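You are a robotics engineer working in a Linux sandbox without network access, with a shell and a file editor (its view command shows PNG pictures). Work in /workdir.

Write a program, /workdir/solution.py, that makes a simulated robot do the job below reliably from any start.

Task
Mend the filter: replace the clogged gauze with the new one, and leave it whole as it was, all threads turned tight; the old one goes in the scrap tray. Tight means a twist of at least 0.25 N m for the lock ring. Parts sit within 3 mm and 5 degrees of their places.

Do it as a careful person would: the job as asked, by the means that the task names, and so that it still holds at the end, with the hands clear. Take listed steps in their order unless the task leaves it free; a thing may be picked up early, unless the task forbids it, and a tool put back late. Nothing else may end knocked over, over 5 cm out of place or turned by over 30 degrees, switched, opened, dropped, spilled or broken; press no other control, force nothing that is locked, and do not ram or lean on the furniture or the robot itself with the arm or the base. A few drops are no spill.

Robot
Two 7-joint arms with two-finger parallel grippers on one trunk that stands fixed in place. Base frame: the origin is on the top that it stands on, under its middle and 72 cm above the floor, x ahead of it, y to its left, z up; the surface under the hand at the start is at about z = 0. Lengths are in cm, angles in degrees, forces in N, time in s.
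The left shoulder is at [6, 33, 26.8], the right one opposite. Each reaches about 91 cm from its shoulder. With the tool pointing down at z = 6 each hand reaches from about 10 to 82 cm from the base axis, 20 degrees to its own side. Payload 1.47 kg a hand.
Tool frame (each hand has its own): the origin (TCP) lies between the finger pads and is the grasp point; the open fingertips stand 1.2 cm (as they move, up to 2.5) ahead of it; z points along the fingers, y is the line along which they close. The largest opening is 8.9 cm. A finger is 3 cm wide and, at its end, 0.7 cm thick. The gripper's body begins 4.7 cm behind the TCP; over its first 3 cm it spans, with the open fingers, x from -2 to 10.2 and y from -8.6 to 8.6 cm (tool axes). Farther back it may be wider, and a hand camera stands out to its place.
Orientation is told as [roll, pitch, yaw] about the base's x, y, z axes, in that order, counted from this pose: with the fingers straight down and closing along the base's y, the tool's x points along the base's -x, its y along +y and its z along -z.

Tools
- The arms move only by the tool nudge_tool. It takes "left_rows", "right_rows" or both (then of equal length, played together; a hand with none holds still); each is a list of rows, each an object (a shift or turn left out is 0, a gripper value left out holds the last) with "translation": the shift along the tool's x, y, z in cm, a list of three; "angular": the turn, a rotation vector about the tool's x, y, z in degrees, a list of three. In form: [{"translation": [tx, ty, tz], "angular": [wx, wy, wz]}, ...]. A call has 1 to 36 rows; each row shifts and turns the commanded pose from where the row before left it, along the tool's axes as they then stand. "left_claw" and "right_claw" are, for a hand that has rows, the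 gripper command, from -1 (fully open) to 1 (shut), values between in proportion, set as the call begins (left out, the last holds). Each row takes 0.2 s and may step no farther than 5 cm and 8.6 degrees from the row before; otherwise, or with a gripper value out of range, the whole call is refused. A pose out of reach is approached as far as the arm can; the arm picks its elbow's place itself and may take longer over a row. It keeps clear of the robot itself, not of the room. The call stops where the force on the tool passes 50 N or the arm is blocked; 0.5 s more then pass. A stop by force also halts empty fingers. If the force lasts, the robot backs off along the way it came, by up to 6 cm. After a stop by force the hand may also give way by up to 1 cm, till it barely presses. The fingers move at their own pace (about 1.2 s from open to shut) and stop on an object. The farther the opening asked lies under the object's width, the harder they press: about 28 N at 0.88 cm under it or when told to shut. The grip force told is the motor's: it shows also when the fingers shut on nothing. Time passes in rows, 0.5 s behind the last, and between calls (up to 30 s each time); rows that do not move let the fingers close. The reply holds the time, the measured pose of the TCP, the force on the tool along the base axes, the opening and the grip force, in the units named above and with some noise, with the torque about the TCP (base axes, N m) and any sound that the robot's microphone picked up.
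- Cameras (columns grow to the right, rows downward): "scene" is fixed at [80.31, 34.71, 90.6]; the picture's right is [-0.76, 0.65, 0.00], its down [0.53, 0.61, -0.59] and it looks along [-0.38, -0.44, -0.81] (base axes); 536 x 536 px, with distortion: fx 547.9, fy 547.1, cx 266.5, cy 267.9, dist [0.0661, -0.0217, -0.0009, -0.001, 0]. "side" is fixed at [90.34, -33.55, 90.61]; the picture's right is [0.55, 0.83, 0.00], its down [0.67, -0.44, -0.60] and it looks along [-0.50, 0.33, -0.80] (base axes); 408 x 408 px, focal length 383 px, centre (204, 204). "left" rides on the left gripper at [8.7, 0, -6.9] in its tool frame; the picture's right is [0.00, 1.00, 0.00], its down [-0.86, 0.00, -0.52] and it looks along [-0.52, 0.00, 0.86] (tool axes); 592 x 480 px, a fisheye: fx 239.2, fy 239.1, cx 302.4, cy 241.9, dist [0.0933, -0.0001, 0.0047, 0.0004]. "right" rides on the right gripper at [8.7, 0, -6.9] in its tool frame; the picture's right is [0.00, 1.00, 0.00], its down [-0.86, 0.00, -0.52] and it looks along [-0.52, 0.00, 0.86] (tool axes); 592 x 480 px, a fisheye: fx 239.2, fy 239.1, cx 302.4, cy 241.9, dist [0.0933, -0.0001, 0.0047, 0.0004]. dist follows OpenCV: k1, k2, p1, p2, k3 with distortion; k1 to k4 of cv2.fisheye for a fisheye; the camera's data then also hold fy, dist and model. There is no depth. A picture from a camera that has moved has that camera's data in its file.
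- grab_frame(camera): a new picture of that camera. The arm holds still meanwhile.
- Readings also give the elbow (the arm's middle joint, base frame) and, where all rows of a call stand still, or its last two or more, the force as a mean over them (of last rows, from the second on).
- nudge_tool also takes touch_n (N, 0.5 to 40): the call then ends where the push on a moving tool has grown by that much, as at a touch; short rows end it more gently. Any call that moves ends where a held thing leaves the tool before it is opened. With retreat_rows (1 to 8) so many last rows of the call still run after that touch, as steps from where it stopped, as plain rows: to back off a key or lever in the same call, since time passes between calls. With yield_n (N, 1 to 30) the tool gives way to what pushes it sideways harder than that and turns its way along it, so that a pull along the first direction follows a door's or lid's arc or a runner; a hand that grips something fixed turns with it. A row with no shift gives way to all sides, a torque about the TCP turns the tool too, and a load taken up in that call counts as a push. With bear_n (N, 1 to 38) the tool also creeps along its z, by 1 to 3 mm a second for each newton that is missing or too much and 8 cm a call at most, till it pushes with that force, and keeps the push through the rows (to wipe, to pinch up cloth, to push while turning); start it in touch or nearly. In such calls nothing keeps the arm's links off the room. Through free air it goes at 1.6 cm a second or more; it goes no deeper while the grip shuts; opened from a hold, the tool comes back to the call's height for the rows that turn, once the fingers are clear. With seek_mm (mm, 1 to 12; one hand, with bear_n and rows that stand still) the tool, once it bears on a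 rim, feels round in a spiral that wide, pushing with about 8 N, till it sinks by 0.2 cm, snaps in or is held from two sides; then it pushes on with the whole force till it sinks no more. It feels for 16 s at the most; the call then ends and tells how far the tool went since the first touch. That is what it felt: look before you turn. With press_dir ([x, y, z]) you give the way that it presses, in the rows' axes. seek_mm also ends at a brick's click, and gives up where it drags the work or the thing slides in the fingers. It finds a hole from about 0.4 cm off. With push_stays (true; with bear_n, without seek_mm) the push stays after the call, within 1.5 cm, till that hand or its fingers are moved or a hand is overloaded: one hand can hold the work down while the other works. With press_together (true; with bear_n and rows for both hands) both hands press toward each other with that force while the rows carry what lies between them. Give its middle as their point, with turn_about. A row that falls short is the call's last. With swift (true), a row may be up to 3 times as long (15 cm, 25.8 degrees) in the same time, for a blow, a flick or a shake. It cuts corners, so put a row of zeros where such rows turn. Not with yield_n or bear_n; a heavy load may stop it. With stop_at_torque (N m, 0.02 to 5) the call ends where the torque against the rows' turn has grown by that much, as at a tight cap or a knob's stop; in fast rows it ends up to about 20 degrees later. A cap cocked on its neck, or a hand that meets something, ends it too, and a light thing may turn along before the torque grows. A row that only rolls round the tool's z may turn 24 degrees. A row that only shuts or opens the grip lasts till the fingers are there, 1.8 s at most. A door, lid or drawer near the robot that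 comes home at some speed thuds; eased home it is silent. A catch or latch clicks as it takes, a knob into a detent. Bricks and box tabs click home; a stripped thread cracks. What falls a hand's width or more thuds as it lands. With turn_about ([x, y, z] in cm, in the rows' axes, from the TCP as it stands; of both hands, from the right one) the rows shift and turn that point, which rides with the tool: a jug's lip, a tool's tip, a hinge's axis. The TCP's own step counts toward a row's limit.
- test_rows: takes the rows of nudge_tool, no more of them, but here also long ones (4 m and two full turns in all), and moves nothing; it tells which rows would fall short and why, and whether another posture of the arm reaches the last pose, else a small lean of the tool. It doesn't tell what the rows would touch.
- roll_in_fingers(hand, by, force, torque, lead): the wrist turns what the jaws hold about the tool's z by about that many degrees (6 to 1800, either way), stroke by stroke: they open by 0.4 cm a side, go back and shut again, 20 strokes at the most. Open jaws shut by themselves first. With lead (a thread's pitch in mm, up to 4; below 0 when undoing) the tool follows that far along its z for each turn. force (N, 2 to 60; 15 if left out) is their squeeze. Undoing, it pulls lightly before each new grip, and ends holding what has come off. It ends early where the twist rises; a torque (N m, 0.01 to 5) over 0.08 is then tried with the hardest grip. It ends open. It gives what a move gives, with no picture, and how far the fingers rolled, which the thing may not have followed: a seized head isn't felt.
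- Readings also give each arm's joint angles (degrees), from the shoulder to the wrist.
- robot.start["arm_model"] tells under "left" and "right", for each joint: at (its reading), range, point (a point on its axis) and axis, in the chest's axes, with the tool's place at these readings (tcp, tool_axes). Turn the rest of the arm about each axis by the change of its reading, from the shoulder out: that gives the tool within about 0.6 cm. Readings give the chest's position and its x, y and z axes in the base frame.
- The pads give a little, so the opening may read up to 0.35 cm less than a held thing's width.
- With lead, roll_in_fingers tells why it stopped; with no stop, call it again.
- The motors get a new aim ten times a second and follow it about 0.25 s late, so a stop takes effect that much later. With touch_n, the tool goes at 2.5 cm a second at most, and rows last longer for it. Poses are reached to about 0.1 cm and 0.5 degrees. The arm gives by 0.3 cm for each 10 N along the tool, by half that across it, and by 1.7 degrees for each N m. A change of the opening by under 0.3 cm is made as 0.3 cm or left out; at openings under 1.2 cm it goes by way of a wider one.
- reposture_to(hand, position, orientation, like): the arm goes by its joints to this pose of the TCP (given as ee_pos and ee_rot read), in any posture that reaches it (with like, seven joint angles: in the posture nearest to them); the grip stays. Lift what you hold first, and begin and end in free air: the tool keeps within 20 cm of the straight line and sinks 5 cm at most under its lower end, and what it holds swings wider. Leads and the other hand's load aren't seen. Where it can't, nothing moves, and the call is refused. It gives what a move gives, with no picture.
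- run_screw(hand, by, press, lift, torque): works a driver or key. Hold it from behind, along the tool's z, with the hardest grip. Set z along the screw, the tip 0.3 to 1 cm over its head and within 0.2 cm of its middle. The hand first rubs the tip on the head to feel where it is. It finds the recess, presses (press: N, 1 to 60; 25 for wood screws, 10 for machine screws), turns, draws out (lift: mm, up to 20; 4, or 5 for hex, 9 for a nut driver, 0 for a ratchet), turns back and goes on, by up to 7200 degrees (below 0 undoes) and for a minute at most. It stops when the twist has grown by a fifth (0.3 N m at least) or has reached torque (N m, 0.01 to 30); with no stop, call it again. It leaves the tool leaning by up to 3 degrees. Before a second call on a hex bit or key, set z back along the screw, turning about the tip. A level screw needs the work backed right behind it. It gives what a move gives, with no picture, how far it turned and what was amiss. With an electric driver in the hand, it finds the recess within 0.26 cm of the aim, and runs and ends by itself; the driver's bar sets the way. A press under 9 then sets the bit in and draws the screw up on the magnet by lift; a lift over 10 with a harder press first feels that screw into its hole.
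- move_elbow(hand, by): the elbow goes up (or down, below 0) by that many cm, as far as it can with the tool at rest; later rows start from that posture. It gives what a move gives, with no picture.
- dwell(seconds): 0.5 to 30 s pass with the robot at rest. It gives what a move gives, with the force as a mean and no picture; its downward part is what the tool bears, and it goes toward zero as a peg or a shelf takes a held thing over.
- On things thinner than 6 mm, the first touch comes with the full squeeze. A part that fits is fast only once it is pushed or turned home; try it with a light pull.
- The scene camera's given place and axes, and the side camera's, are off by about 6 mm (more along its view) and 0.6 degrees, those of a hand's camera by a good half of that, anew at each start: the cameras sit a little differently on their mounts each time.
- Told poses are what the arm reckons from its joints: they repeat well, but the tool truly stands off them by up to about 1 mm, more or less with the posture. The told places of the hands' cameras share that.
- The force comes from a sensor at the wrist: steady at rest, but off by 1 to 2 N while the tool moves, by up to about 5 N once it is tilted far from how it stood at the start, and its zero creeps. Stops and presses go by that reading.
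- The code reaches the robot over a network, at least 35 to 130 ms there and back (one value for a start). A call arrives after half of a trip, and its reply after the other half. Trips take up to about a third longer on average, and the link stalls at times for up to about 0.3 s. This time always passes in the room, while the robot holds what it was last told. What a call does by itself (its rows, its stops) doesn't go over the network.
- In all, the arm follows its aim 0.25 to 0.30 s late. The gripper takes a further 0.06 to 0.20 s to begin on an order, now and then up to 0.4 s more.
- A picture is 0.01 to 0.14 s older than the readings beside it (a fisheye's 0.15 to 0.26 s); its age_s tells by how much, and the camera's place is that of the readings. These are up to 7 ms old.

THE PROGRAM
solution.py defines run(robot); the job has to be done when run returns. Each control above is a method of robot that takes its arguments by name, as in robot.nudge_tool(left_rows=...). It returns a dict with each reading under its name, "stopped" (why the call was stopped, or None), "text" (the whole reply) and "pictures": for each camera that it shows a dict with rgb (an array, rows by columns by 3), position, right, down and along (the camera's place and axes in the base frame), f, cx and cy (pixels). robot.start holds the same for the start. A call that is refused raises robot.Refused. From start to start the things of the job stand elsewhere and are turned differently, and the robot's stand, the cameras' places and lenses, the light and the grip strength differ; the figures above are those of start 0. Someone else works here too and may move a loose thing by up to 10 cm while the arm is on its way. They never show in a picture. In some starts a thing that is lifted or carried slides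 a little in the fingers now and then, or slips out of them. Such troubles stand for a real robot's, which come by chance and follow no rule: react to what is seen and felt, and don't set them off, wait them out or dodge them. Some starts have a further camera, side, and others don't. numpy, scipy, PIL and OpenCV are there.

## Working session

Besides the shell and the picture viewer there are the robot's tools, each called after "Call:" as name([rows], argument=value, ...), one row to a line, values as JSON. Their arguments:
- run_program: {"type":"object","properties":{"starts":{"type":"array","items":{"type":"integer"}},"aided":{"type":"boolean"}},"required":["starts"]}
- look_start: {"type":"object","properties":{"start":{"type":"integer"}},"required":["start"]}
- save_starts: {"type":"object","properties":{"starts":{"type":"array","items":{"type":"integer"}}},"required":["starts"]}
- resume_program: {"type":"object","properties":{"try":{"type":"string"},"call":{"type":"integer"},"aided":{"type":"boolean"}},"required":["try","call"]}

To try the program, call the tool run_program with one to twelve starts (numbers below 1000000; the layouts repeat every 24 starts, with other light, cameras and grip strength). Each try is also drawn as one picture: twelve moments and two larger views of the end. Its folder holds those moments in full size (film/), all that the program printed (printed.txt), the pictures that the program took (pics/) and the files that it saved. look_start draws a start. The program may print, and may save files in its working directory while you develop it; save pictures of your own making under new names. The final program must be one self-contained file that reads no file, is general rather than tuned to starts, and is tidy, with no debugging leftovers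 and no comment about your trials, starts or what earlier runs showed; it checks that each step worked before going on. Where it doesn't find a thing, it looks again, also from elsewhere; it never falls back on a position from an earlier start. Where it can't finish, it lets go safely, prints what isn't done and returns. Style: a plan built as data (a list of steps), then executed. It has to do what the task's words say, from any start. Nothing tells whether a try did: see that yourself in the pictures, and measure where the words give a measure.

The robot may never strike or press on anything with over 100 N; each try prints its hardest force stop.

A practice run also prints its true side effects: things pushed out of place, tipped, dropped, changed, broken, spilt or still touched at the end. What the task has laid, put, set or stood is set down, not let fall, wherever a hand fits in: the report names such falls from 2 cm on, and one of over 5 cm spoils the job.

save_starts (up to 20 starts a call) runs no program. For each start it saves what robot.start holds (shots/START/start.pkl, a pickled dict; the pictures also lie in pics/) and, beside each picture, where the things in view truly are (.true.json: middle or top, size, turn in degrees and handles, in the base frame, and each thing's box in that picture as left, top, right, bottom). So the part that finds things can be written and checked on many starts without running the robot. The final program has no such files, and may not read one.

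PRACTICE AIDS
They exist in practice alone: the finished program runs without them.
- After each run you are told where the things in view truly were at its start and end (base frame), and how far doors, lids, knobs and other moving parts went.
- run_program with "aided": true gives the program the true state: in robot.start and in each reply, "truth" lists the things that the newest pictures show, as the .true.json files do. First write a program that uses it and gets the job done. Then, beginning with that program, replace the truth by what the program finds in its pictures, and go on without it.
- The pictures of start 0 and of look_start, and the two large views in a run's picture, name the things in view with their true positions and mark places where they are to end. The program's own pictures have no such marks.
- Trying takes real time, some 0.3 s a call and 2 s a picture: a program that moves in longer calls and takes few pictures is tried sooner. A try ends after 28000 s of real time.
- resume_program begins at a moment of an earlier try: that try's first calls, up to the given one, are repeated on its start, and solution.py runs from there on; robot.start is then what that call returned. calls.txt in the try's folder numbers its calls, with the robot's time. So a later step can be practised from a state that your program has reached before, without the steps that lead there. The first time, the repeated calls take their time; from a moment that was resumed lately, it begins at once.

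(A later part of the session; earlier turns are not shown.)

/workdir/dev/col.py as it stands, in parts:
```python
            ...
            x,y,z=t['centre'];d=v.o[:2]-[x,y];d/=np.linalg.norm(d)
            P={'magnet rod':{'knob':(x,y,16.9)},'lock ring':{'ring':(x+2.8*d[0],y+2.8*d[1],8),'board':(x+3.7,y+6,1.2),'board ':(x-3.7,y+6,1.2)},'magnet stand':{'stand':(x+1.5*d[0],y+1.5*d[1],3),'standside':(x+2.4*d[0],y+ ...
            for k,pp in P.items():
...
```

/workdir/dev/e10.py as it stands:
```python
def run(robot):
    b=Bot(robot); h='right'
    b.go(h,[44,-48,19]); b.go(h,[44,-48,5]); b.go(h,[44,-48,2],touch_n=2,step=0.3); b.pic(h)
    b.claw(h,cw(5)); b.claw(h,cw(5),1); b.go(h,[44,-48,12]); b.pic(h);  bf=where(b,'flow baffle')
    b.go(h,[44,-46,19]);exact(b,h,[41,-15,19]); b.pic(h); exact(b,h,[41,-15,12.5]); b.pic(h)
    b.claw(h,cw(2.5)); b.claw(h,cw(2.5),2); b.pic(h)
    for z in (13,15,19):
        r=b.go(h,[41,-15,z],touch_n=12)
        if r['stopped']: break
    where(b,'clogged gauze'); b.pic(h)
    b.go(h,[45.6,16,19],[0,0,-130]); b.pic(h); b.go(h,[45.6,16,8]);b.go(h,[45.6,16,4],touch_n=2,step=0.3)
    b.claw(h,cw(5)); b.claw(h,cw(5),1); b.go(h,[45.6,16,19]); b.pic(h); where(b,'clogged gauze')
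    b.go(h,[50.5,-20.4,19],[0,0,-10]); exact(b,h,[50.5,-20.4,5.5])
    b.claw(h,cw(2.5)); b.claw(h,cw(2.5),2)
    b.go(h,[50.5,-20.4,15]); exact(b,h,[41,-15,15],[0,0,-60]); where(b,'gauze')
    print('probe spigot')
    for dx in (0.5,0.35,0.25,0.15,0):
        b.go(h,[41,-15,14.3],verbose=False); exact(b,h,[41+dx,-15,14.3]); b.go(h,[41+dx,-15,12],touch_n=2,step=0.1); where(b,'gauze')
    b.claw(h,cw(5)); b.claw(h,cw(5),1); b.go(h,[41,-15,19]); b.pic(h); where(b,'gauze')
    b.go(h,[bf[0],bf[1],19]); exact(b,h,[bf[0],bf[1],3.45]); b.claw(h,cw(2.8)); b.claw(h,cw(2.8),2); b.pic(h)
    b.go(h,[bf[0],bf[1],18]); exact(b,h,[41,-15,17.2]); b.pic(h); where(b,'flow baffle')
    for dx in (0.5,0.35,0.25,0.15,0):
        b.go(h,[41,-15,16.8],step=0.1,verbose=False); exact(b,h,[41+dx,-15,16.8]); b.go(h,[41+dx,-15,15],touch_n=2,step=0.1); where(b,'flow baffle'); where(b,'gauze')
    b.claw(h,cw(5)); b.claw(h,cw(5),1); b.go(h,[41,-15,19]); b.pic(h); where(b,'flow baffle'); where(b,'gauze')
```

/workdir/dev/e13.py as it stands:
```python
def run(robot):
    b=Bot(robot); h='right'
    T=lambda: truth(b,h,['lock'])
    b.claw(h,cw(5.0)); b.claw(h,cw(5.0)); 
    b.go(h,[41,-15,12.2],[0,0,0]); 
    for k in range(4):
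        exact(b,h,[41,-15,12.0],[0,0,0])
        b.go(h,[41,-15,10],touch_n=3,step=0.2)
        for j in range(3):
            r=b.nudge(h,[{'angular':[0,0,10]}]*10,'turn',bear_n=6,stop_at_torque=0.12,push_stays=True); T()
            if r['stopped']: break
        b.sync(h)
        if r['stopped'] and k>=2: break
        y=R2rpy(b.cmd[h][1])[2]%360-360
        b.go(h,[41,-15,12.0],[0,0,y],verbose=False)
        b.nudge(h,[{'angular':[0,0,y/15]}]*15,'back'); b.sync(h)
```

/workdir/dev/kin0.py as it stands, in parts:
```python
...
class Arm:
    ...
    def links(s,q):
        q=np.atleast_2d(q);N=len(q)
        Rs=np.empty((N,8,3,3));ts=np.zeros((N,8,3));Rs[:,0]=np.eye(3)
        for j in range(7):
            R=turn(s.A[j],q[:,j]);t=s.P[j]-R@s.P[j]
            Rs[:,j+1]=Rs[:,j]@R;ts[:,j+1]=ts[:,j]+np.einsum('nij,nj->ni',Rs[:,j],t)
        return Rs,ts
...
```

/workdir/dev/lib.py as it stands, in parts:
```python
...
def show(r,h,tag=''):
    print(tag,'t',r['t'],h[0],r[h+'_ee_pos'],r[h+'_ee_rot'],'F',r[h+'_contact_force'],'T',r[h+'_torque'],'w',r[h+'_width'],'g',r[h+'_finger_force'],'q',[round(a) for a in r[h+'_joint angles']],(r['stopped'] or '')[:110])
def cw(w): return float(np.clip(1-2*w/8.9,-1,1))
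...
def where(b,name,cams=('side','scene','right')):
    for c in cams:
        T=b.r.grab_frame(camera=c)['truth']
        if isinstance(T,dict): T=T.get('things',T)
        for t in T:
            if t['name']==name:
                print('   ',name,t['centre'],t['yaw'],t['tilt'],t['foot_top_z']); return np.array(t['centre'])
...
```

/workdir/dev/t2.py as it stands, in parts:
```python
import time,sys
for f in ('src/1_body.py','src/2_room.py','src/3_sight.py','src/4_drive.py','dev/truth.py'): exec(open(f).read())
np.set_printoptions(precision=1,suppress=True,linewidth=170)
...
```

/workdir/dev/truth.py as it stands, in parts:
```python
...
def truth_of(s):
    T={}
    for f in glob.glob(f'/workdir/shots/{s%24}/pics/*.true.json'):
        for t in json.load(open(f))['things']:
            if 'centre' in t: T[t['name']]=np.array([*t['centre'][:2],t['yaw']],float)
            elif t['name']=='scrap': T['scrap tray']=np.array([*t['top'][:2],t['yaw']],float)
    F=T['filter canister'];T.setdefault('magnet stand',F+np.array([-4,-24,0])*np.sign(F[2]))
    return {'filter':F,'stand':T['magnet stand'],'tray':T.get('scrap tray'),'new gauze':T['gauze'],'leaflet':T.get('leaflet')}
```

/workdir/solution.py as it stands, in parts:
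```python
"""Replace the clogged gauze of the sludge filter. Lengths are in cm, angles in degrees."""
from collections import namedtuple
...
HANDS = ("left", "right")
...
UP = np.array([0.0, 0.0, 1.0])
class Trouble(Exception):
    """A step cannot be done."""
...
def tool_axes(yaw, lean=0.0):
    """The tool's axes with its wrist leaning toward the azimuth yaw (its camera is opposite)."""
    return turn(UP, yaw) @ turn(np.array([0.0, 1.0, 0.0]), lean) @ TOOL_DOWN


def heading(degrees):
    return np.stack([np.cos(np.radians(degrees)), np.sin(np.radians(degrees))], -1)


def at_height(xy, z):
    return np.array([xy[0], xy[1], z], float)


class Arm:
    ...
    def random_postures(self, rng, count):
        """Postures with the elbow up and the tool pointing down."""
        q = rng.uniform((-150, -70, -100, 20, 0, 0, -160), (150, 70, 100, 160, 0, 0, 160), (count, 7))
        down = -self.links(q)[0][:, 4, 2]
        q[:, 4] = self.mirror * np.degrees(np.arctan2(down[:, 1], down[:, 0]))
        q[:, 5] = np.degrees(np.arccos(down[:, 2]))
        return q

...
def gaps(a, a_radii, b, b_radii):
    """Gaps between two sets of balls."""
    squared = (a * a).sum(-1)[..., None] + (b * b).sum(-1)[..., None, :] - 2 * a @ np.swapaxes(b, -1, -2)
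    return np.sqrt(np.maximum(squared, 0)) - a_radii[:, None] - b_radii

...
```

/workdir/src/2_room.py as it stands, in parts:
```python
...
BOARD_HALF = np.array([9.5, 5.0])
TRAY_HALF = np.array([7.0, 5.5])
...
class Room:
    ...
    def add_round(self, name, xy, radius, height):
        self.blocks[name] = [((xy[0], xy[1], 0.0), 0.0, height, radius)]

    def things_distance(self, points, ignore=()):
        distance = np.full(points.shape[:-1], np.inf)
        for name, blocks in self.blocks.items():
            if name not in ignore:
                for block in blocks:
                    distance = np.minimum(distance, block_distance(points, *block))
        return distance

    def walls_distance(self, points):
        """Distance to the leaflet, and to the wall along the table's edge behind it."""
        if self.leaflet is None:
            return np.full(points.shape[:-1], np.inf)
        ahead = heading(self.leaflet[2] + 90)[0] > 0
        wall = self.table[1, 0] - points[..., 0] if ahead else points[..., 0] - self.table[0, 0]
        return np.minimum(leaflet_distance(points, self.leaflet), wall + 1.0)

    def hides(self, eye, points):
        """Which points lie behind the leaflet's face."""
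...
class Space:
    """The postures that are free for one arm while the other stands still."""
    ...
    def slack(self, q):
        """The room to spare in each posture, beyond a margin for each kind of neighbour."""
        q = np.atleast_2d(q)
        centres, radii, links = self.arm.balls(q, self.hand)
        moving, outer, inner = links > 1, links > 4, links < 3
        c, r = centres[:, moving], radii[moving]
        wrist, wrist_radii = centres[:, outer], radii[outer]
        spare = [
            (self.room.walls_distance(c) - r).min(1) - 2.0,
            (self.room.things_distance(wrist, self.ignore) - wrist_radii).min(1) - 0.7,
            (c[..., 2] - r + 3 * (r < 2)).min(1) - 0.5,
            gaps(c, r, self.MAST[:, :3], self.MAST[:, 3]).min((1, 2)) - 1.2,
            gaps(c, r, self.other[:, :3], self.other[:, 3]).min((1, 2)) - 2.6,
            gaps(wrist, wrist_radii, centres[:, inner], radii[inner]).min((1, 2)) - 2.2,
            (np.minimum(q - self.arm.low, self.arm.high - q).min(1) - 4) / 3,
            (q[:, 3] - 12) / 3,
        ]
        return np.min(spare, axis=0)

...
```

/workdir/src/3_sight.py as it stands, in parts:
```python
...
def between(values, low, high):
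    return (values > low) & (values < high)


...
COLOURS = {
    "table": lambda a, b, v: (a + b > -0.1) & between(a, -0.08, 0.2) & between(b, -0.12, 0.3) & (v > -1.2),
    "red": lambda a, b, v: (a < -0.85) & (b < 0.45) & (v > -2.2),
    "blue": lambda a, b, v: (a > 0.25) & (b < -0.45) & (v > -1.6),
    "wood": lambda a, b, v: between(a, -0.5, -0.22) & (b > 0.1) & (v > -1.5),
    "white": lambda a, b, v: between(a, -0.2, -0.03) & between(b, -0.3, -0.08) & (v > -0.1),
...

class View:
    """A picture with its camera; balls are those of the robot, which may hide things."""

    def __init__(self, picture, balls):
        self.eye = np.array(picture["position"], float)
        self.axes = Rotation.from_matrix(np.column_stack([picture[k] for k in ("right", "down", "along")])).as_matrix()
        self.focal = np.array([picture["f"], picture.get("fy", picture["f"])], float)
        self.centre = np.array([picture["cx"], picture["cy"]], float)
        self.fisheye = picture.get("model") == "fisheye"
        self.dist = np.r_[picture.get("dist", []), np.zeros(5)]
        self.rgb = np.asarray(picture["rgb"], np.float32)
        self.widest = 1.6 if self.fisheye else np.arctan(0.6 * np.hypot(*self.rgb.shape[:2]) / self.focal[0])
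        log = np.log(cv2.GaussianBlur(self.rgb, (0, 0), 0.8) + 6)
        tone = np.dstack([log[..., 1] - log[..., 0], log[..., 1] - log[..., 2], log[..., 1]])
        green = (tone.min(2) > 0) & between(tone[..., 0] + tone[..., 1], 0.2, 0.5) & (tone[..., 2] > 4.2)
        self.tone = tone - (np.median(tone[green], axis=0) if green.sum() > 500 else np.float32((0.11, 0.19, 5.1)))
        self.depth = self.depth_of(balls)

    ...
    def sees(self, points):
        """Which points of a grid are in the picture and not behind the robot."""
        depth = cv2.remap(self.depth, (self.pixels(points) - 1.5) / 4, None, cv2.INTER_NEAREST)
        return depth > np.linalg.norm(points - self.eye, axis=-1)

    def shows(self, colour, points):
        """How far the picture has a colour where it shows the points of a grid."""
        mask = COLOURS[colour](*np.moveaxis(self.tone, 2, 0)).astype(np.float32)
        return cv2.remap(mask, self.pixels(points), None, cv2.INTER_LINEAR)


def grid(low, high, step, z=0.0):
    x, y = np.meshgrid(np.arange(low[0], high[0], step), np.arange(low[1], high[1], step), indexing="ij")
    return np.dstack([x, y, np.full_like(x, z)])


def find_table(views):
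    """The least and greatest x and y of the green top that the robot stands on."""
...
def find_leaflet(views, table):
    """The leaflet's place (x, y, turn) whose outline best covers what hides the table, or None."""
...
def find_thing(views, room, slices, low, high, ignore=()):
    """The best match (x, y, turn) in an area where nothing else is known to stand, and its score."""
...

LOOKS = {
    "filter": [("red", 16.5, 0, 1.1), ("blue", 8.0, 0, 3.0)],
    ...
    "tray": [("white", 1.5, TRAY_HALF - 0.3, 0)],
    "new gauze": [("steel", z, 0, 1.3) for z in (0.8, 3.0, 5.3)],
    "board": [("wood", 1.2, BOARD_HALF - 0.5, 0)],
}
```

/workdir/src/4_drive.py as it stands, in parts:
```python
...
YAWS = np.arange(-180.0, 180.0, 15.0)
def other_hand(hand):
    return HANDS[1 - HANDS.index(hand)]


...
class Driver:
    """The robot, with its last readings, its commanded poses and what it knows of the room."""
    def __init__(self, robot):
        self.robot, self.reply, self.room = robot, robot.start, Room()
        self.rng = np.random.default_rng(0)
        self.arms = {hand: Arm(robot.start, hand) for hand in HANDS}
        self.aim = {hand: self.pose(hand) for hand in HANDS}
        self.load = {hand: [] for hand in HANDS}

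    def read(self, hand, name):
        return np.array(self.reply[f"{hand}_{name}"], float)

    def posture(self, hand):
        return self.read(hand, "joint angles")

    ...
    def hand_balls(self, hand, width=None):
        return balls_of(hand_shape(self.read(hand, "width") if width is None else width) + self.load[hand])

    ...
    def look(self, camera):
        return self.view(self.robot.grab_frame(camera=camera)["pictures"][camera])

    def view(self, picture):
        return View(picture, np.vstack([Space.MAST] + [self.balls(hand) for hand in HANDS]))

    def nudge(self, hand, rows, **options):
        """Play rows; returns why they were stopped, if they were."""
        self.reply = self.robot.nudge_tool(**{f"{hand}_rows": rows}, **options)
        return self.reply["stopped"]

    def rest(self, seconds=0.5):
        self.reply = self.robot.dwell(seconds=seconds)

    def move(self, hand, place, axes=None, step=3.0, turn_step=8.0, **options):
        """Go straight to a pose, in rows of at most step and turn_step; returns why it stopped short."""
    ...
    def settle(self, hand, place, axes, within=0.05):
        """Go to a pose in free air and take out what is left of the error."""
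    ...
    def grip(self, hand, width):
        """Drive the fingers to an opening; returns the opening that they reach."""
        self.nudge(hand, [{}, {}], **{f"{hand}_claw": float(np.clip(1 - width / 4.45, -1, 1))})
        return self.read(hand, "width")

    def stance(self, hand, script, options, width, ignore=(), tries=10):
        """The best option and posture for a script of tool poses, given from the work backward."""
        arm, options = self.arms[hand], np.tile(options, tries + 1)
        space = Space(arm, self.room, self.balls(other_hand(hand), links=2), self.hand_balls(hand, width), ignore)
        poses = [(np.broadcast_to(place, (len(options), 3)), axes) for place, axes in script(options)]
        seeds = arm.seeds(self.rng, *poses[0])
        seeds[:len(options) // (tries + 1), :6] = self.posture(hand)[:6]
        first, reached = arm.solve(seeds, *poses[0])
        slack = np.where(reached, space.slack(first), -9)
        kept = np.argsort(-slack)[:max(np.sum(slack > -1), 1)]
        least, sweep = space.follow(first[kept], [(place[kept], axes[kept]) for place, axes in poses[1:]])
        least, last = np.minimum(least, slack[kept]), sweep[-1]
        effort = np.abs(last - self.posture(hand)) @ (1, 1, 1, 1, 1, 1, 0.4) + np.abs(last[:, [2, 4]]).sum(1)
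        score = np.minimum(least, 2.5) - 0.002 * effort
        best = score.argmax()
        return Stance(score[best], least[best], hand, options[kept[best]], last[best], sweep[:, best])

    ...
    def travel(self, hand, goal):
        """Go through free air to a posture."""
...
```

```bash
cd /workdir; python3 - <<'EOF'
s=open('src/3_sight.py').read()
s=s.replace('''    def __init__(self, picture, balls):
        self.eye = np.array(picture["position"], float)
        self.axes = Rotation.from_matrix(np.column_stack([picture[k] for k in ("right", "down", "along")])).as_matrix()
''','''    def __init__(self, picture, balls, mount):
        axes = np.column_stack([picture[k] for k in ("right", "down", "along")])
        self.told = np.array(picture["position"], float), Rotation.from_matrix(axes).as_matrix()
        self.eye, self.axes = mounted(self.told, mount)
''')
s=s.replace('''class View:''','''def mounted(told, mount):
    """A camera's told place and axes, corrected by a shift and a turn in its own frame."""
    eye, axes = told
    return eye + axes @ mount[:3], axes @ Rotation.from_rotvec(mount[3:], degrees=True).as_matrix()


class View:''')
s=s.replace('''LOOKS = {''','''def fit_mount(sightings):
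    """The camera mount under which (view, point) pairs of one spot agree, and what is left over."""
    def spots(mount):
        found = []
        for view, point in sightings:
            eye, axes = mounted(view.told, mount)
            ray = axes @ view.axes.T @ (point - view.eye)
            found.append((eye + ray * (point[2] - eye[2]) / ray[2])[:2])
        return np.array(found)

    def misfit(mount):
        found = spots(mount)
        return np.r_[(found - found.mean(0)).ravel() / 0.03, mount / (0.3, 0.3, 0.3, 0.35, 0.35, 0.35)]

    mount = optimize.least_squares(misfit, np.zeros(6)).x
    return mount, np.ptp(spots(mount), axis=0).max()


def find_circle(view, feature, near, z):
    return None


LOOKS = {''')
s=s.replace('''    "board": [("wood", 1.2, BOARD_HALF - 0.5, 0)],
''','''    "board": [("other", 0.6, BOARD_HALF - 0.3, 0)],
''')
s=s.replace('''    "red": lambda''','''    "other": lambda a, b, v: ~COLOURS["table"](a, b, v),
    "red": lambda''')
open('src/3_sight.py','w').write(s)
s=open('src/4_drive.py').read()
s=s.replace('''        return self.view(self.robot.grab_frame(camera=camera)["pictures"][camera])

    def view(self, picture):
        return View(picture, np.vstack([Space.MAST] + [self.balls(hand) for hand in HANDS]))
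''','''        return self.view(camera, self.robot.grab_frame(camera=camera)["pictures"][camera])

    def view(self, camera, picture):
        balls = np.vstack([Space.MAST] + [self.balls(hand) for hand in HANDS])
        return View(picture, balls, self.mounts.get(camera, np.zeros(6)))
''')
s=s.replace('''        self.load = {hand: [] for hand in HANDS}
''','''        self.load = {hand: [] for hand in HANDS}
        self.mounts = {}
''')
s=s.replace('''ignore=(), tries=10):
        """The best option and posture for a script of tool poses, given from the work backward."""
        arm, options = self.arms[hand], np.tile(options, tries + 1)
''','''ignore=(), liking=0.0, tries=10):
        """The best option and posture for a script of tool poses, given from the work backward."""
        liking = np.tile(np.broadcast_to(liking, len(options)), tries + 1)
        arm, options = self.arms[hand], np.concatenate([options] * (tries + 1))
''')
s=s.replace("score = np.minimum(least, 2.5) - 0.002 * effort","score = np.minimum(least, 2.5) + 2 * np.minimum(least - 0.5, 0) - 0.002 * effort + liking[kept]")
open('src/4_drive.py','w').write(s)
s=open('src/2_room.py').read()
s=s.replace("(self.room.things_distance(wrist, self.ignore) - wrist_radii).min(1) - 0.7,","(self.room.things_distance(c, self.ignore) - r).min(1) - 0.7,")
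open('src/2_room.py','w').write(s)
EOF
cat > src/5_job.py <<'EOF'

# ---------------------------------------------------------------- the job

# width: where it is gripped; bite: how far the fingertips reach below its top; radius and length: of its
# outline as it hangs in the hand; seat and height: its top in the filter and over what it is set down on.
Part = namedtuple("Part", "name feature width bite radius length seat height")
ROD = Part("magnet rod", "knob", 2.4, 1.45, 1.2, 6.1, 16.9, 6.6)
CANISTER = Part("canister", "canister", 4.35, 3.55, 3.0, 9.0, 15.2, 7.8)
BAFFLE = Part("flow baffle", "baffle", 3.15, 0.8, 1.6, 1.8, 13.9, 1.8)
OLD_GAUZE = Part("clogged gauze", "gauze", 2.9, 2.75, 1.5, 5.8, 12.8, 5.8)
NEW_GAUZE = Part("new gauze", "gauze", 2.9, 2.75, 1.5, 5.8, 12.8, 5.8)

CUP_TOP, STAND_TOP, TRAY_FLOOR, RING_TOP, RING_WIDTH = 8.2, 3.0, 0.4, 8.5, 5.9
FINGERTIP = 2.4
LEANS = (0.0, 20.0, -25.0, 45.0, 55.0)

Spot = namedtuple("Spot", "kind xy top")


def grip_pose(part, xy, top, yaw, lean, lift=0.0):
    """The tool's pose that holds an upright part with the lowest corner of the pads."""
    axes, slant = tool_axes(yaw, lean), np.sin(np.radians(lean))
    z = top - part.bite + 1.5 * abs(slant) * (1 - abs(slant)) + lift
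    on_axis = np.concatenate([xy, np.full(np.shape(xy)[:-1] + (1,), z)], axis=-1)
    return on_axis + 1.5 * slant * axes[..., 0] - FINGERTIP * axes[..., 2], axes


def look_pose(xy, top, yaw, lean, height=9.0):
    """The tool's pose from which its camera looks at a spot."""
    out = xy + 7 * np.sin(np.radians(lean))[..., None] * heading(yaw)
    return np.concatenate([out, np.full(out.shape[:-1] + (1,), top + height)], axis=-1), tool_axes(yaw, lean)


def rise(part):
    """How far a part is lifted straight up."""
    return 9.0 - FINGERTIP + part.bite


def ring_pose(xy, azimuth, lean, back=0.0, lift=0.0):
    """The tool's pose that holds the lock ring from the side."""
    axes = tool_axes(azimuth, lean)
    out = np.concatenate([heading(azimuth), np.zeros(np.shape(azimuth) + (1,))], axis=-1)
    return at_height(xy, 7.7 + lift) - 0.3 * axes[..., 0] - axes[..., 2] + back * out, axes


def spiral():
    """Small offsets in the order in which they are tried."""
    yield np.zeros(2)
    for radius, count in ((0.13, 6), (0.26, 10), (0.4, 14)):
        yield from radius * heading(np.arange(count) * 360 / count)


class Job:
    def __init__(self, robot):
        self.drv = Driver(robot)
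        self.room = self.drv.room
        self.views = [self.drv.view(camera, picture) for camera, picture in robot.start["pictures"].items()]
        self.fixed_cameras = [camera for camera in robot.start["pictures"] if camera not in HANDS]
        self.places = {}  # filter, stand, tray: x, y, turn
        self.spots = {}  # part: Spot
        self.hand = None

    # ------------------------------------------------------------ finding things

    def survey(self):
        """Look over the table from above and note what stands where."""
        for hand in HANDS * 2:
            self.room.table = find_table(self.views)
            self.room.leaflet = find_leaflet(self.views, self.room.table)
            self.look_around(hand)
        self.room.table = find_table(self.views)
        self.room.leaflet = find_leaflet(self.views, self.room.table)
        centre = self.search("filter")
        board = find_thing(self.views, self.room, LOOKS["board"], centre[:2] - 16, centre[:2] + 16)[1]
        self.set_place("filter", np.r_[centre[:2], board[2]])
        for part in (OLD_GAUZE, BAFFLE, CANISTER, ROD):
            self.set_spot(part, Spot("filter", centre[:2], part.seat))
        for name in ("tray", "stand"):
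            self.set_place(name, self.search(name))
        self.set_spot(NEW_GAUZE, Spot("table", self.search(NEW_GAUZE.name)[:2], NEW_GAUZE.height))

    def look_around(self, hand):
        """Take a picture from high up of the part of the table that has been seen least."""
        drv, arm = self.drv, self.drv.arms[hand]
        points = grid(self.room.table[0] + 2, self.room.table[1], 4.0)
        known = sum((v.sees(points) & ~self.room.hides(v.eye, points)) * (np.linalg.norm(points - v.eye, axis=2) < 65)
                    for v in self.views).ravel()
        points = points.reshape(-1, 3)
        q = arm.random_postures(drv.rng, 3000)
        place, axes = arm.pose(q)
        slack = Space(arm, self.room, drv.balls(other_hand(hand)), drv.hand_balls(hand)).slack(q)
        good = (slack > 4) & between(place[:, 2], 32, 48) & (np.abs(q[:, [2, 4]]).max(1) < 50)
        if not good.any():
            return
        q, place, axes = q[good], place[good], axes[good]
        rays = points - (place + axes @ (8.7, 0, -6.9))[:, None]
        ranges = np.linalg.norm(rays, axis=2)
        shown = (np.einsum("nij,nj->ni", rays, axes @ (-0.3, 0, 0.95)) > 0.72 * ranges) & (ranges < 65)
        gain = shown @ (0.3 ** known) - 0.12 * np.abs(q - drv.posture(hand))[:, :6].sum(1)
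        drv.travel(hand, q[gain.argmax()])
        self.views.append(drv.look(hand))

    def search(self, name):
        for hand in HANDS * 3:
            score, place = find_thing(self.views, self.room, LOOKS[name], *self.room.table, ignore=(name,))
            if score > 0.28:
                return place
            self.look_around(hand)
        raise Trouble(f"the {name} is not found")

    def set_place(self, name, place):
        self.places[name] = place
        if name == "filter":
            self.room.blocks["board"] = [(place, BOARD_HALF, 1.5), (place, np.array([8.0, 0.0]), 6.0, 1.8)]
            self.room.add_round("cup", place, 2.8, CUP_TOP)
        elif name == "tray":
            self.room.blocks[name] = [(place, TRAY_HALF, 2.5)]
        else:
            self.room.add_round(name, place, 2.4, STAND_TOP)

    def set_spot(self, part, spot):
        self.spots[part] = spot
        self.room.add_round(part.name, spot.xy, part.radius, spot.top)

    def under(self, part, spot):
        """What a hand that works on a part at a spot is meant to come near."""
        names = {"filter": ("cup",), "stand": ("stand",), "tray": ("tray",), "table": ()}[spot.kind]
        return (part.name, *names, *(p.name for p, s in self.spots.items() if s.kind == spot.kind == "filter"))

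    def measure(self, hand, feature, xy, top):
        """Where the hand's camera shows a round feature near a spot, or None."""
        self.drv.rest()
        view = self.drv.look(hand)
        return find_circle(view, feature, xy, top), view

    def calibrate(self, hand, feature, xy, top):
        """Learn how a hand's camera sits on its mount, from views of one feature from several sides."""
        drv, sightings, used = self.drv, [], []
        options = np.array([(yaw, lean) for yaw in YAWS[::2] for lean in (0.0, 25.0)])
        for height in (10.0, 6.0, 13.0, 7.0, 10.0):
            apart = [np.abs((options[:, 0] - yaw + 180) % 360 - 180) for yaw in used] or [0.0]
            stance = drv.stance(hand, lambda o: [look_pose(xy, top, o[:, 0], o[:, 1], height)], options, 6.0,
                                liking=np.min(apart, axis=0) / 30 - options[:, 1] / 20, tries=6)
            drv.take(stance, 6.0)
            found, view = self.measure(hand, feature, xy, top)
            if found is not None:
                xy = found
                used.append(stance.option[0])
                sightings.append((view, at_height(found, top)))
        mount, left = fit_mount(sightings)
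        drv.mounts[hand] = mount
        return left

    # ------------------------------------------------------------ moving parts

    def stance_at(self, hand, part, spot, lean):
        def script(yaws):
            return ([grip_pose(part, spot.xy, spot.top, yaws, lean, share * rise(part)) for share in (0, 0.5, 1)]
                    + [look_pose(spot.xy, spot.top, yaws, lean)])
        return self.drv.stance(hand, script, YAWS, part.width + 2, self.under(part, spot))

    def free_spot(self, hand, part, lean):
        """A bare spot on the table, near the filter and out of the way of the other work."""
        room, centre = self.room, self.places["filter"][:2]
        points = grid(room.table[0] + 7, room.table[1] - 6, 3.0)
        bare = np.max([v.shows("table", points) * v.sees(points) for v in self.views], axis=0) > 0.5
        feet = np.vstack([Space.MAST[:4]] + [arm.link_balls[0] for arm in self.drv.arms.values()])
        apart = np.minimum.reduce([room.things_distance(points, (part.name,)), room.walls_distance(points),
                                   gaps(points, np.zeros(points.shape[1]), feet[:, :3], feet[:, 3]).min(2)])
        points = points[bare & (apart > 5.5)][:, :2]
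        liking = (np.minimum(apart[bare & (apart > 5.5)], 10) - 0.4 * np.linalg.norm(points - centre, axis=1)) / 5
        best = np.argsort(-liking)[:16]
        options = np.array([(*points[i], yaw) for i in best for yaw in YAWS[::4]])
        stance = self.drv.stance(
            hand, lambda o: [grip_pose(part, o[:, :2], part.height, o[:, 2], lean, z) for z in (0, rise(part))],
            options, part.width + 2, (part.name,), np.repeat(liking[best], len(YAWS[::4])), tries=4)
        return Spot("table", stance.option[:2], part.height)

    def goal_spot(self, hand, part, kind, lean):
        if kind == "table":
            return self.free_spot(hand, part, lean)
        top = {"filter": part.seat, "stand": part.height, "tray": part.height + TRAY_FLOOR}[kind]
        return Spot(kind, self.places[kind][:2], top)

    def choose_grip(self, part, kind):
        """The hand and the lean that have most room both where a part is and where it is to go."""
        choices = []
        for lean in LEANS:
            for hand in HANDS:
                ends = (self.spots[part], self.goal_spot(hand, part, kind, lean))
                slack = min(self.stance_at(hand, part, spot, lean).slack for spot in ends)
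                choices.append((min(slack, 1.5) + 0.6 * (hand == self.hand) - abs(lean) / 70, slack, hand, lean))
            if max(choices)[1] > 1.0:
                break
        return max(choices)[2:]

    def carry(self, part, kind):
        """Take a part from where it is to the filter, the stand, the tray or a bare spot on the table."""
        hand, lean = self.choose_grip(part, kind)
        self.hand = hand
        self.pick(hand, part, lean)
        self.put(hand, part, lean, self.goal_spot(hand, part, kind, lean))

    def pick(self, hand, part, lean):
        drv, spot = self.drv, self.spots[part]
        drv.grip(hand, part.width + 2.2)
        if hand not in drv.mounts:
            self.calibrate(hand, part.feature, spot.xy, spot.top)
        stance = self.stance_at(hand, part, spot, lean)
        drv.take(stance, part.width + 2)
        xy, _ = self.measure(hand, part.feature, spot.xy, spot.top)
        if xy is None:
            raise Trouble(f"the {part.name} is not where it was")
        if part == ROD and spot.kind == "filter":
            self.set_place("filter", np.r_[xy, self.places["filter"][2]])
            for other, at in list(self.spots.items()):
                if at.kind == "filter":
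                    self.set_spot(other, at._replace(xy=xy))

        def pose(lift):
            return grip_pose(part, xy, spot.top, stance.option, lean, lift)

        drv.move(hand, *pose(rise(part)))
        drv.settle(hand, *pose(part.bite + 0.8), within=0.15)
        if drv.move(hand, *pose(0), step=0.5, touch_n=3):
            raise Trouble(f"the fingers meet something at the {part.name}")
        drv.settle(hand, *pose(0))
        width = drv.grip(hand, part.width - 0.45)
        if abs(width - part.width) > 0.25:
            raise Trouble(f"the {part.name} is not in the fingers")
        drv.aim[hand] = drv.pose(hand)
        start, axes = drv.aim[hand]
        if drv.move(hand, start + 1.3 * UP, step=0.1, touch_n=5):
            raise Trouble(f"the {part.name} does not come free")
        if drv.move(hand, start + rise(part) * UP, step=0.5, touch_n=5):
            raise Trouble(f"the {part.name} catches")
        top = axes.T @ (at_height(xy, spot.top) - pose(0)[0])
        down = axes.T @ -UP
        drv.load[hand] = [(top + down * min(part.radius, part.length / 2),
                           top + down * max(part.length - 0.7 * part.radius, part.length / 2), part.radius + 0.2)]
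        del self.room.blocks[part.name], self.spots[part]
        self.picked(hand, part)

    def picked(self, hand, part):
        pass

    def put(self, hand, part, lean, spot):
        drv = self.drv
        stance = self.stance_at(hand, part, spot, lean)
        drv.take(stance, part.width + 2)
        xy, mouth = spot.xy, spot.top - part.length
        if spot.kind == "stand":
            mouth = STAND_TOP
            xy, _ = self.measure(hand, "stand", xy, mouth)
        elif spot.kind == "filter":
            below = max((p for p, s in self.spots.items() if s.kind == "filter"), key=lambda p: p.seat, default=None)
            mouth = below.seat if below else CUP_TOP
            if part == CANISTER:
                xy = self.spots[below].xy
            else:
                xy, _ = self.measure(hand, below.feature if below else "cup", xy, mouth)
        if xy is None:
            raise Trouble(f"the place for the {part.name} is not seen")

        def pose(lift, offset=0.0):
            return grip_pose(part, xy + offset, spot.top, stance.option, lean, lift)

        drv.move(hand, *pose(rise(part)))
        clear = mouth + part.length - spot.top + 0.5
        for offset in spiral():
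            drv.settle(hand, *pose(clear, offset))
            drv.move(hand, *pose(-0.5, offset), step=0.15, touch_n=2)
            short = drv.pose(hand)[0][2] - pose(0)[0][2]
            self.log("put", part.name, offset.round(2), "short", round(short, 2))
            if short < 0.3:
                break
            clear = min(clear, short + 0.35)
            drv.move(hand, drv.pose(hand)[0] + 0.35 * UP, step=0.1)
        else:
            raise Trouble(f"the {part.name} does not go in")
        drv.grip(hand, part.width + 2.2)
        drv.load[hand] = []
        self.set_spot(part, spot._replace(xy=xy + offset))
        drv.move(hand, *pose(part.bite + 0.8, offset), step=0.6)
        drv.move(hand, *pose(rise(part)))
        drv.move(hand, *look_pose(xy, spot.top, stance.option, lean))
        xy, _ = self.measure(hand, part.feature, xy, spot.top)
        if xy is not None:
            self.set_spot(part, spot._replace(xy=xy))

    # ------------------------------------------------------------ the lock ring

    def ring_stances(self, hand):
        """The stances for gripping the ring from the side and for spinning it from above, and the stroke."""
        drv, xy, ignore = self.drv, self.places["filter"][:2], self.under(CANISTER, Spot("filter", None, 0)) + ("board",)

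        def side(azimuths):
            return [ring_pose(xy, azimuths + swing, 45.0, back, lift)
                    for swing, back, lift in ((20, 0, 0), (-20, 0, 0), (0, 0, 0), (0, 3, 0), (0, 3, 6), (0, 3, 12))]

        for stroke in (300, 240, 180, 120, 60):
            turns = [*range(0, stroke // 2, 30), *range(stroke // 2, -stroke // 2 - 1, -30), 0]
            spin = drv.stance(hand, lambda yaws: [(at_height(xy, 10.8), tool_axes(yaws + t)) for t in turns[:-1]]
                              + [(at_height(xy, 10.8), tool_axes(yaws + t)) for t in range(30 - stroke // 2, 1, 30)]
                              + [look_pose(xy, CANISTER.seat, yaws, 0.0, h) for h in (2.0, 9.0)], YAWS[::2], 5.0, ignore)
            if spin.slack > 0.8:
                break
        return drv.stance(hand, side, YAWS, 7.5, ignore), spin, stroke

    def ring_hand(self):
        def worth(hand):
            side, spin, stroke = self.ring_stances(hand)
            return min(side.slack, spin.slack, 1.5) + stroke / 200 + 0.5 * (hand == self.hand)
        self.hand = max(HANDS, key=worth)
        self.drv.grip(self.hand, 7.5)
        if self.hand not in self.drv.mounts:
            self.calibrate(self.hand, "canister", self.places["filter"][:2], CANISTER.seat)
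        return self.hand

    def twist(self, hand, xy):
        """The torque on the tool about the upright through a spot."""
        lever, force = (self.drv.pose(hand)[0][:2] - xy) / 100, self.drv.read(hand, "contact_force")
        return self.drv.read(hand, "torque")[2] + lever[0] * force[1] - lever[1] * force[0]

    def wrench_ring(self, sense):
        """Grip the ring from the side and break it loose (sense 1) or turn it tight (sense -1)."""
        drv, hand = self.drv, self.ring_hand()
        stance = self.ring_stances(hand)[0]
        drv.take(stance, 7.5)
        xy, _ = self.measure(hand, "canister", self.places["filter"][:2], CANISTER.seat)
        azimuth = stance.option
        drv.settle(hand, *ring_pose(xy, azimuth, 45.0, 3, 9), within=0.2)
        for back in (3, 0):
            if drv.move(hand, *ring_pose(xy, azimuth, 45.0, back), step=0.5, touch_n=4):
                raise Trouble("the fingers meet something at the lock ring")
        drv.settle(hand, *ring_pose(xy, azimuth, 45.0))
        zero = self.twist(hand, xy)
        if abs(drv.grip(hand, RING_WIDTH - 1.0) - RING_WIDTH) > 0.25:
            raise Trouble("the lock ring is not in the fingers")
        self.log("gripped ring", round(self.twist(hand, xy) - zero, 2), drv.read(hand, "contact_force"))
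        if sense > 0:
            for _ in range(8):
                azimuth += 2.5
                drv.move(hand, *ring_pose(xy, azimuth, 45.0), turn_step=1.0)
                self.log("loosen", round(self.twist(hand, xy) - zero, 2), drv.read(hand, "contact_force"))
        else:
            for _ in range(50):
                azimuth -= 0.4
                drv.move(hand, *ring_pose(xy, azimuth, 45.0))
                drv.rest()
                self.log("tighten", round(self.twist(hand, xy) - zero, 2), drv.read(hand, "contact_force"))
                if self.twist(hand, xy) - zero > 0.45:
                    break
            else:
                raise Trouble("the lock ring does not get tight")
        drv.grip(hand, 7.5)
        drv.move(hand, *ring_pose(xy, azimuth, 45.0, 3), step=1.0)
        drv.move(hand, *ring_pose(xy, azimuth, 45.0, 3, 12))

    def spin_ring(self, sense):
        """Run the loose ring off (sense 1) or down to its seat (sense -1) with the fingertips on its top."""
        drv, hand = self.drv, self.ring_hand()
        _, stance, stroke = self.ring_stances(hand)
        drv.take(stance, 5.0)
        xy, _ = self.measure(hand, "canister", self.places["filter"][:2], CANISTER.seat)
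        drv.grip(hand, 5.3)
        yaw = stance.option

        def roll(z, to, **options):
            nonlocal yaw
            rows = [{"angular": [0, 0, -(to - yaw) / max(1, round(abs(to - yaw) / 12))]}] * max(1, round(abs(to - yaw) / 12))
            stopped = drv.nudge(hand, rows, **options)
            drv.aim[hand], yaw = drv.pose(hand), to
            return stopped

        drv.settle(hand, at_height(xy, 18.5), tool_axes(yaw), within=0.1)
        if drv.move(hand, at_height(xy, 12.2), step=0.5, touch_n=3):
            raise Trouble("the fingers meet the canister")
        drv.grip(hand, 4.95)
        heights = []
        for _ in range(int(1700 / stroke) + 1):
            roll(12.2, stance.option - sense * stroke / 2)
            drv.settle(hand, at_height(xy, 12.0), tool_axes(yaw), within=0.08)
            drv.move(hand, at_height(xy, 10.2), step=0.2, touch_n=3)
            stopped = roll(0, stance.option + sense * stroke / 2, bear_n=6, **({"stop_at_torque": 0.12} if sense < 0 else {}))
            heights.append(drv.pose(hand)[0][2])
            self.log("stroke", stroke, round(heights[-1], 2), stopped, drv.posture(hand).round())
            now = drv.pose(hand)[1][:, 1]
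            yaw += (np.degrees(np.arctan2(-now[0], now[1])) - yaw + 180) % 360 - 180 if stopped else 0
            drv.move(hand, at_height(xy, 12.2), tool_axes(yaw), step=0.4)
            if stopped and heights[-1] < 10.95 or sense > 0 and len(heights) * stroke >= 1250:
                break
        drv.grip(hand, 5.6)
        drv.move(hand, at_height(xy, 22.0), step=1.5)

    def log(self, *words):
        pass


PLAN = [
    ("look over the table", Job.survey),
    ("put the magnet rod in its stand", Job.carry, ROD, "stand"),
    ("break the lock ring loose", Job.wrench_ring, 1),
    ("run the lock ring off", Job.spin_ring, 1),
    ("set the canister and ring aside", Job.carry, CANISTER, "table"),
    ("set the flow baffle aside", Job.carry, BAFFLE, "table"),
    ("put the clogged gauze in the scrap tray", Job.carry, OLD_GAUZE, "tray"),
    ("fit the new gauze", Job.carry, NEW_GAUZE, "filter"),
    ("fit the flow baffle", Job.carry, BAFFLE, "filter"),
    ("fit the canister and ring", Job.carry, CANISTER, "filter"),
    ("run the lock ring on", Job.spin_ring, -1),
    ("tighten the lock ring", Job.wrench_ring, -1),
    ("fit the magnet rod", Job.carry, ROD, "filter"),
]


def run(robot):
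    job = Job(robot)
    for number, (title, action, *arguments) in enumerate(PLAN):
        try:
            job.log("STEP", title)
            action(job, *arguments)
        except Trouble as trouble:
            print(f"Stopped: {trouble}. Not done: " + "; ".join(step[0] for step in PLAN[number:]) + ".")
            return
    print("The filter is mended.")
EOF
cat > dev/aid.py <<'EOF'


# ---- development aids
import pickle, time, traceback
np.set_printoptions(precision=2, suppress=True, linewidth=200)
USE_TRUTH = True
SHOTS = []
NAMES = {'knob':['magnet rod'],'canister':['filter canister'],'baffle':['flow baffle'],'gauze':['gauze','clogged gauze'],'stand':['magnet stand'],'cup':[]}
class Spy:
    def __init__(s, robot):
        s.r=robot; s.start=robot.start; s.Refused=robot.Refused; s.n=0; s.truth=robot.start.get('truth'); s.t=0
    def __getattr__(s, name):
        def call(**kw):
            s.n+=1
            try: r=getattr(s.r,name)(**kw)
            except s.r.Refused as e:
                print('   #%d REFUSED'%s.n,name,str(e)[:150]); raise
            s.t=r.get('t',s.t)
            if name=='grab_frame': s.truth=r.get('truth'); s.pic=r['pictures'][kw['camera']]
            extra=[l for l in r['text'].split('\n') if l and not l.startswith(('t:','left_','right_','chest','left joints','right joints'))]
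            if name!='grab_frame' and extra and not ('touch_n' in kw and 'as at a touch' in extra[0] and len(extra)==1): print('   #%d'%s.n,name,' | '.join(extra)[:260])
            if name=='reposture_to':
                e=np.array(r[kw['hand']+'_joint angles'])-kw['like']
                if np.abs(e).max()>7: print('   #%d posture off'%s.n,np.round(kw['like']),e.round())
            return r
        return call
def things(spy):
    T=spy.truth or []
    return T.get('things',T) if isinstance(T,dict) else T
Job.log=lambda s,*w: print('#%d t%.0f'%(s.drv.robot.n,s.drv.robot.t),*w,flush=True)
_measure=Job.measure
AXIS=[]
def measure(s,hand,feature,xy,top):
    found,view=_measure(s,hand,feature,xy,top); spy=s.drv.robot
    c=[np.r_[t['centre'][:2],t['foot_top_z'][1],t['tilt']] for t in things(spy) if t['name'] in NAMES[feature]]
    if feature=='cup' and AXIS: c=[np.r_[AXIS[0],top,0]]
    true=min(c,key=lambda p:np.linalg.norm(p[:2]-xy)) if c else None
    if feature=='knob' and not AXIS and true is not None: AXIS.append(true[:2])
    SHOTS.append(dict(kind='measure',hand=hand,feature=feature,xy=xy,top=top,true=true,pic=spy.pic,pose=s.drv.pose(hand),mount=s.drv.mounts.get(hand),held=bool(s.drv.load[hand]),n=spy.n,balls=np.vstack([Space.MAST]+[s.drv.balls(h) for h in HANDS])))
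    s.log('measure',hand,feature,'expected',xy,top,'true',true,'error',None if found is None or true is None else found-true[:2],'found',found)
    if USE_TRUTH: found=xy if true is None else true[:2]
    return found,view
Job.measure=measure
def picked(s,hand,part):
    s.drv.look(hand); spy=s.drv.robot
    SHOTS.append(dict(kind='held',hand=hand,part=part.name,pic=spy.pic,pose=s.drv.pose(hand),truth=things(spy),n=spy.n))
    s.log('held',part.name,s.drv.pose(hand)[0],[(t['name'],t['centre'],t['tilt']) for t in things(spy) if 'centre' in t and t['centre'][2]>8 and t['name']!='leaflet'])
Job.picked=picked
_take=Driver.take
def take(s,stance,width):
    print('   stance',stance.hand,'option',stance.option,'slack %.1f'%stance.slack,stance.posture.round()); _take(s,stance,width)
Driver.take=take
_survey=Job.survey
def survey(s):
    _survey(s); s.log('survey',s.room.table.ravel(),s.room.leaflet,s.places,s.spots[NEW_GAUZE])
Job.survey=survey
_look=Driver.look
def look(s,camera):
    v=_look(s,camera)
    SHOTS.append(dict(kind='any',camera=camera,pic=s.robot.pic,truth=things(s.robot),n=s.robot.n,balls=np.vstack([Space.MAST]+[s.balls(h) for h in HANDS])))
    return v
Driver.look=look
_run=run
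def run(robot):
    try: _run(Spy(robot))
    except Exception: traceback.print_exc(file=__import__('sys').stdout)
    pickle.dump(SHOTS,open('shots.pkl','wb'))
EOF
cat > dev/build.sh <<'EOF'
cd /workdir; cat src/[1-9]*.py $1 > solution.py; python3 -m pyflakes solution.py 2>/dev/null; python3 -c "import ast;ast.parse(open('solution.py').read())"
EOF
sh dev/build.sh dev/aid.py
```

```text
(no output)
```

Call:
run_program(starts=[0], aided=true)

```text
start 0: the program ran to its end; ended at 254 s after 150 calls; force stops 0; side effects: sf bowl is still touched; picture: runs/022_start0/film.png
truly, at the start (base frame, cm): gauze middle [50.5, -20.4, 2.9], turned -143.0 degrees; filter canister middle [41.0, -15.0, 11.3], turned 90.0 degrees; magnet rod middle [41.0, -15.0, 13.9], turned 90.0 degrees; lock ring middle [41.0, -15.0, 7.3], turned 90.0 degrees; scrap top [45.6, 16.0, 0.4], turned 111.0 degrees; magnet stand middle [37.0, -39.0, 1.5], turned 90.0 degrees; leaflet middle [20.0, 4.4, 13.3], turned 100.0 degrees; scrap tray middle [45.6, 16.0, 1.3], turned 111.0 degrees
truly, at the end (base frame, cm): gauze middle [50.5, -20.4, 2.9], turned -143.0 degrees; flow baffle middle [41.0, -15.0, 13.0], turned 90.0 degrees; filter canister middle [41.0, -15.0, 21.5], turned 115.0 degrees; magnet rod middle [37.1, -39.1, 3.6], turned 48.0 degrees; lock ring middle [41.0, -15.0, 17.5], turned 138.0 degrees; clogged gauze middle [41.0, -15.0, 9.9], turned 90.0 degrees; scrap top [45.6, 16.0, 0.4], turned 111.0 degrees; leaflet middle [20.0, 4.4, 13.3], turned 100.0 degrees; magnet stand middle [37.0, -39.0, 1.5], turned 90.0 degrees; scrap tray middle [45.6, 16.0, 1.3], turned 111.0 degrees
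.8  2.4  0.5]
#82 t119 loosen -0.03 [-2.8  1.5  1.2]
#83 t120 loosen -0.1 [-2.9  2.2  1.5]
#84 t121 loosen -0.07 [-2.8  2.1  2. ]
#85 t123 loosen -0.12 [-2.3  2.3  0.6]
#86 t124 loosen -0.12 [-2.8  2.2  2.1]
#89 t128 STEP run the lock ring off
   stance right option -150.0 slack 4.5 [ 19. -15.   7. 130.   2.  65.  -5.]
#95 t137 measure right canister expected [ 41. -15.] 15.2 true [ 41.  -15.   15.2   0. ] error None found None
   #104 nudge_tool stopped in row 9 (right hand): the force on the tool changed by as much as was asked; the commanded pose now lies on the row's line, as far along as the tool got
#105 t158 stroke 300 10.89 None [  18.   -3.    9.  142.    1.   41. -154.]
   #110 nudge_tool stopped in row 8 (right hand): the force on the tool changed by as much as was asked; the commanded pose now lies on the row's line, as far along as the tool got
#111 t175 stroke 300 11.05 None [  15.   -4.   12.  142.    1.   42. -154.]
   #116 nudge_tool stopped in row 8 (right hand): the force on the tool changed by as much as was asked; the commanded pose now lies on the row's line, as far along as the tool got
#117 t191 stroke 300 11.23 None [  14.   -4.   13.  143.    2.   41. -154.]
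   #122 nudge_tool stopped in row 6 (right hand): the force on the tool changed by as much as was asked; the commanded pose now lies on the row's line, as far along as the tool got
#123 t208 stroke 300 11.34 None [  14.   -4.   13.  142.    2.   42. -154.]
   #130 nudge_tool stopped in row 6 (right hand): the force on the tool changed by as much as was asked; the commanded pose now lies on the row's line, as far along as the tool got
#131 t226 stroke 300 11.31 None [  14.   -4.   13.  142.    2.   42. -154.]
#134 t230 STEP set the canister and ring aside
   stance right option 0.0 slack 4.8 [  14.  -15.   12.  130.    3.   65. -156.]
#138 t234 measure right canister expected [ 41. -15.] 15.2 true [ 41.  -15.   15.2   0. ] error None found None
#150 t254 held canister [ 40.97 -15.    24.2 ] [('filter canister', [41.0, -15.0, 21.5], 0), ('lock ring', [41.0, -15.0, 17.5], 0), ('clogged gauze', [41.0, -15.0, 9.9], 0)]
   stance right option 0.0 slack -2.8 [ 111. -107.  -58.  129.  -84.  126. -123.]
Stopped: the right arm has no room to work. Not done: set the canister and ring aside; set the flow baffle aside; put the clogged gauze in the scrap tray; fit the new gauze; fit the flow baffle; fit the canister and ring; run the lock ring on; tighten the lock ring; fit the magnet rod.
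```

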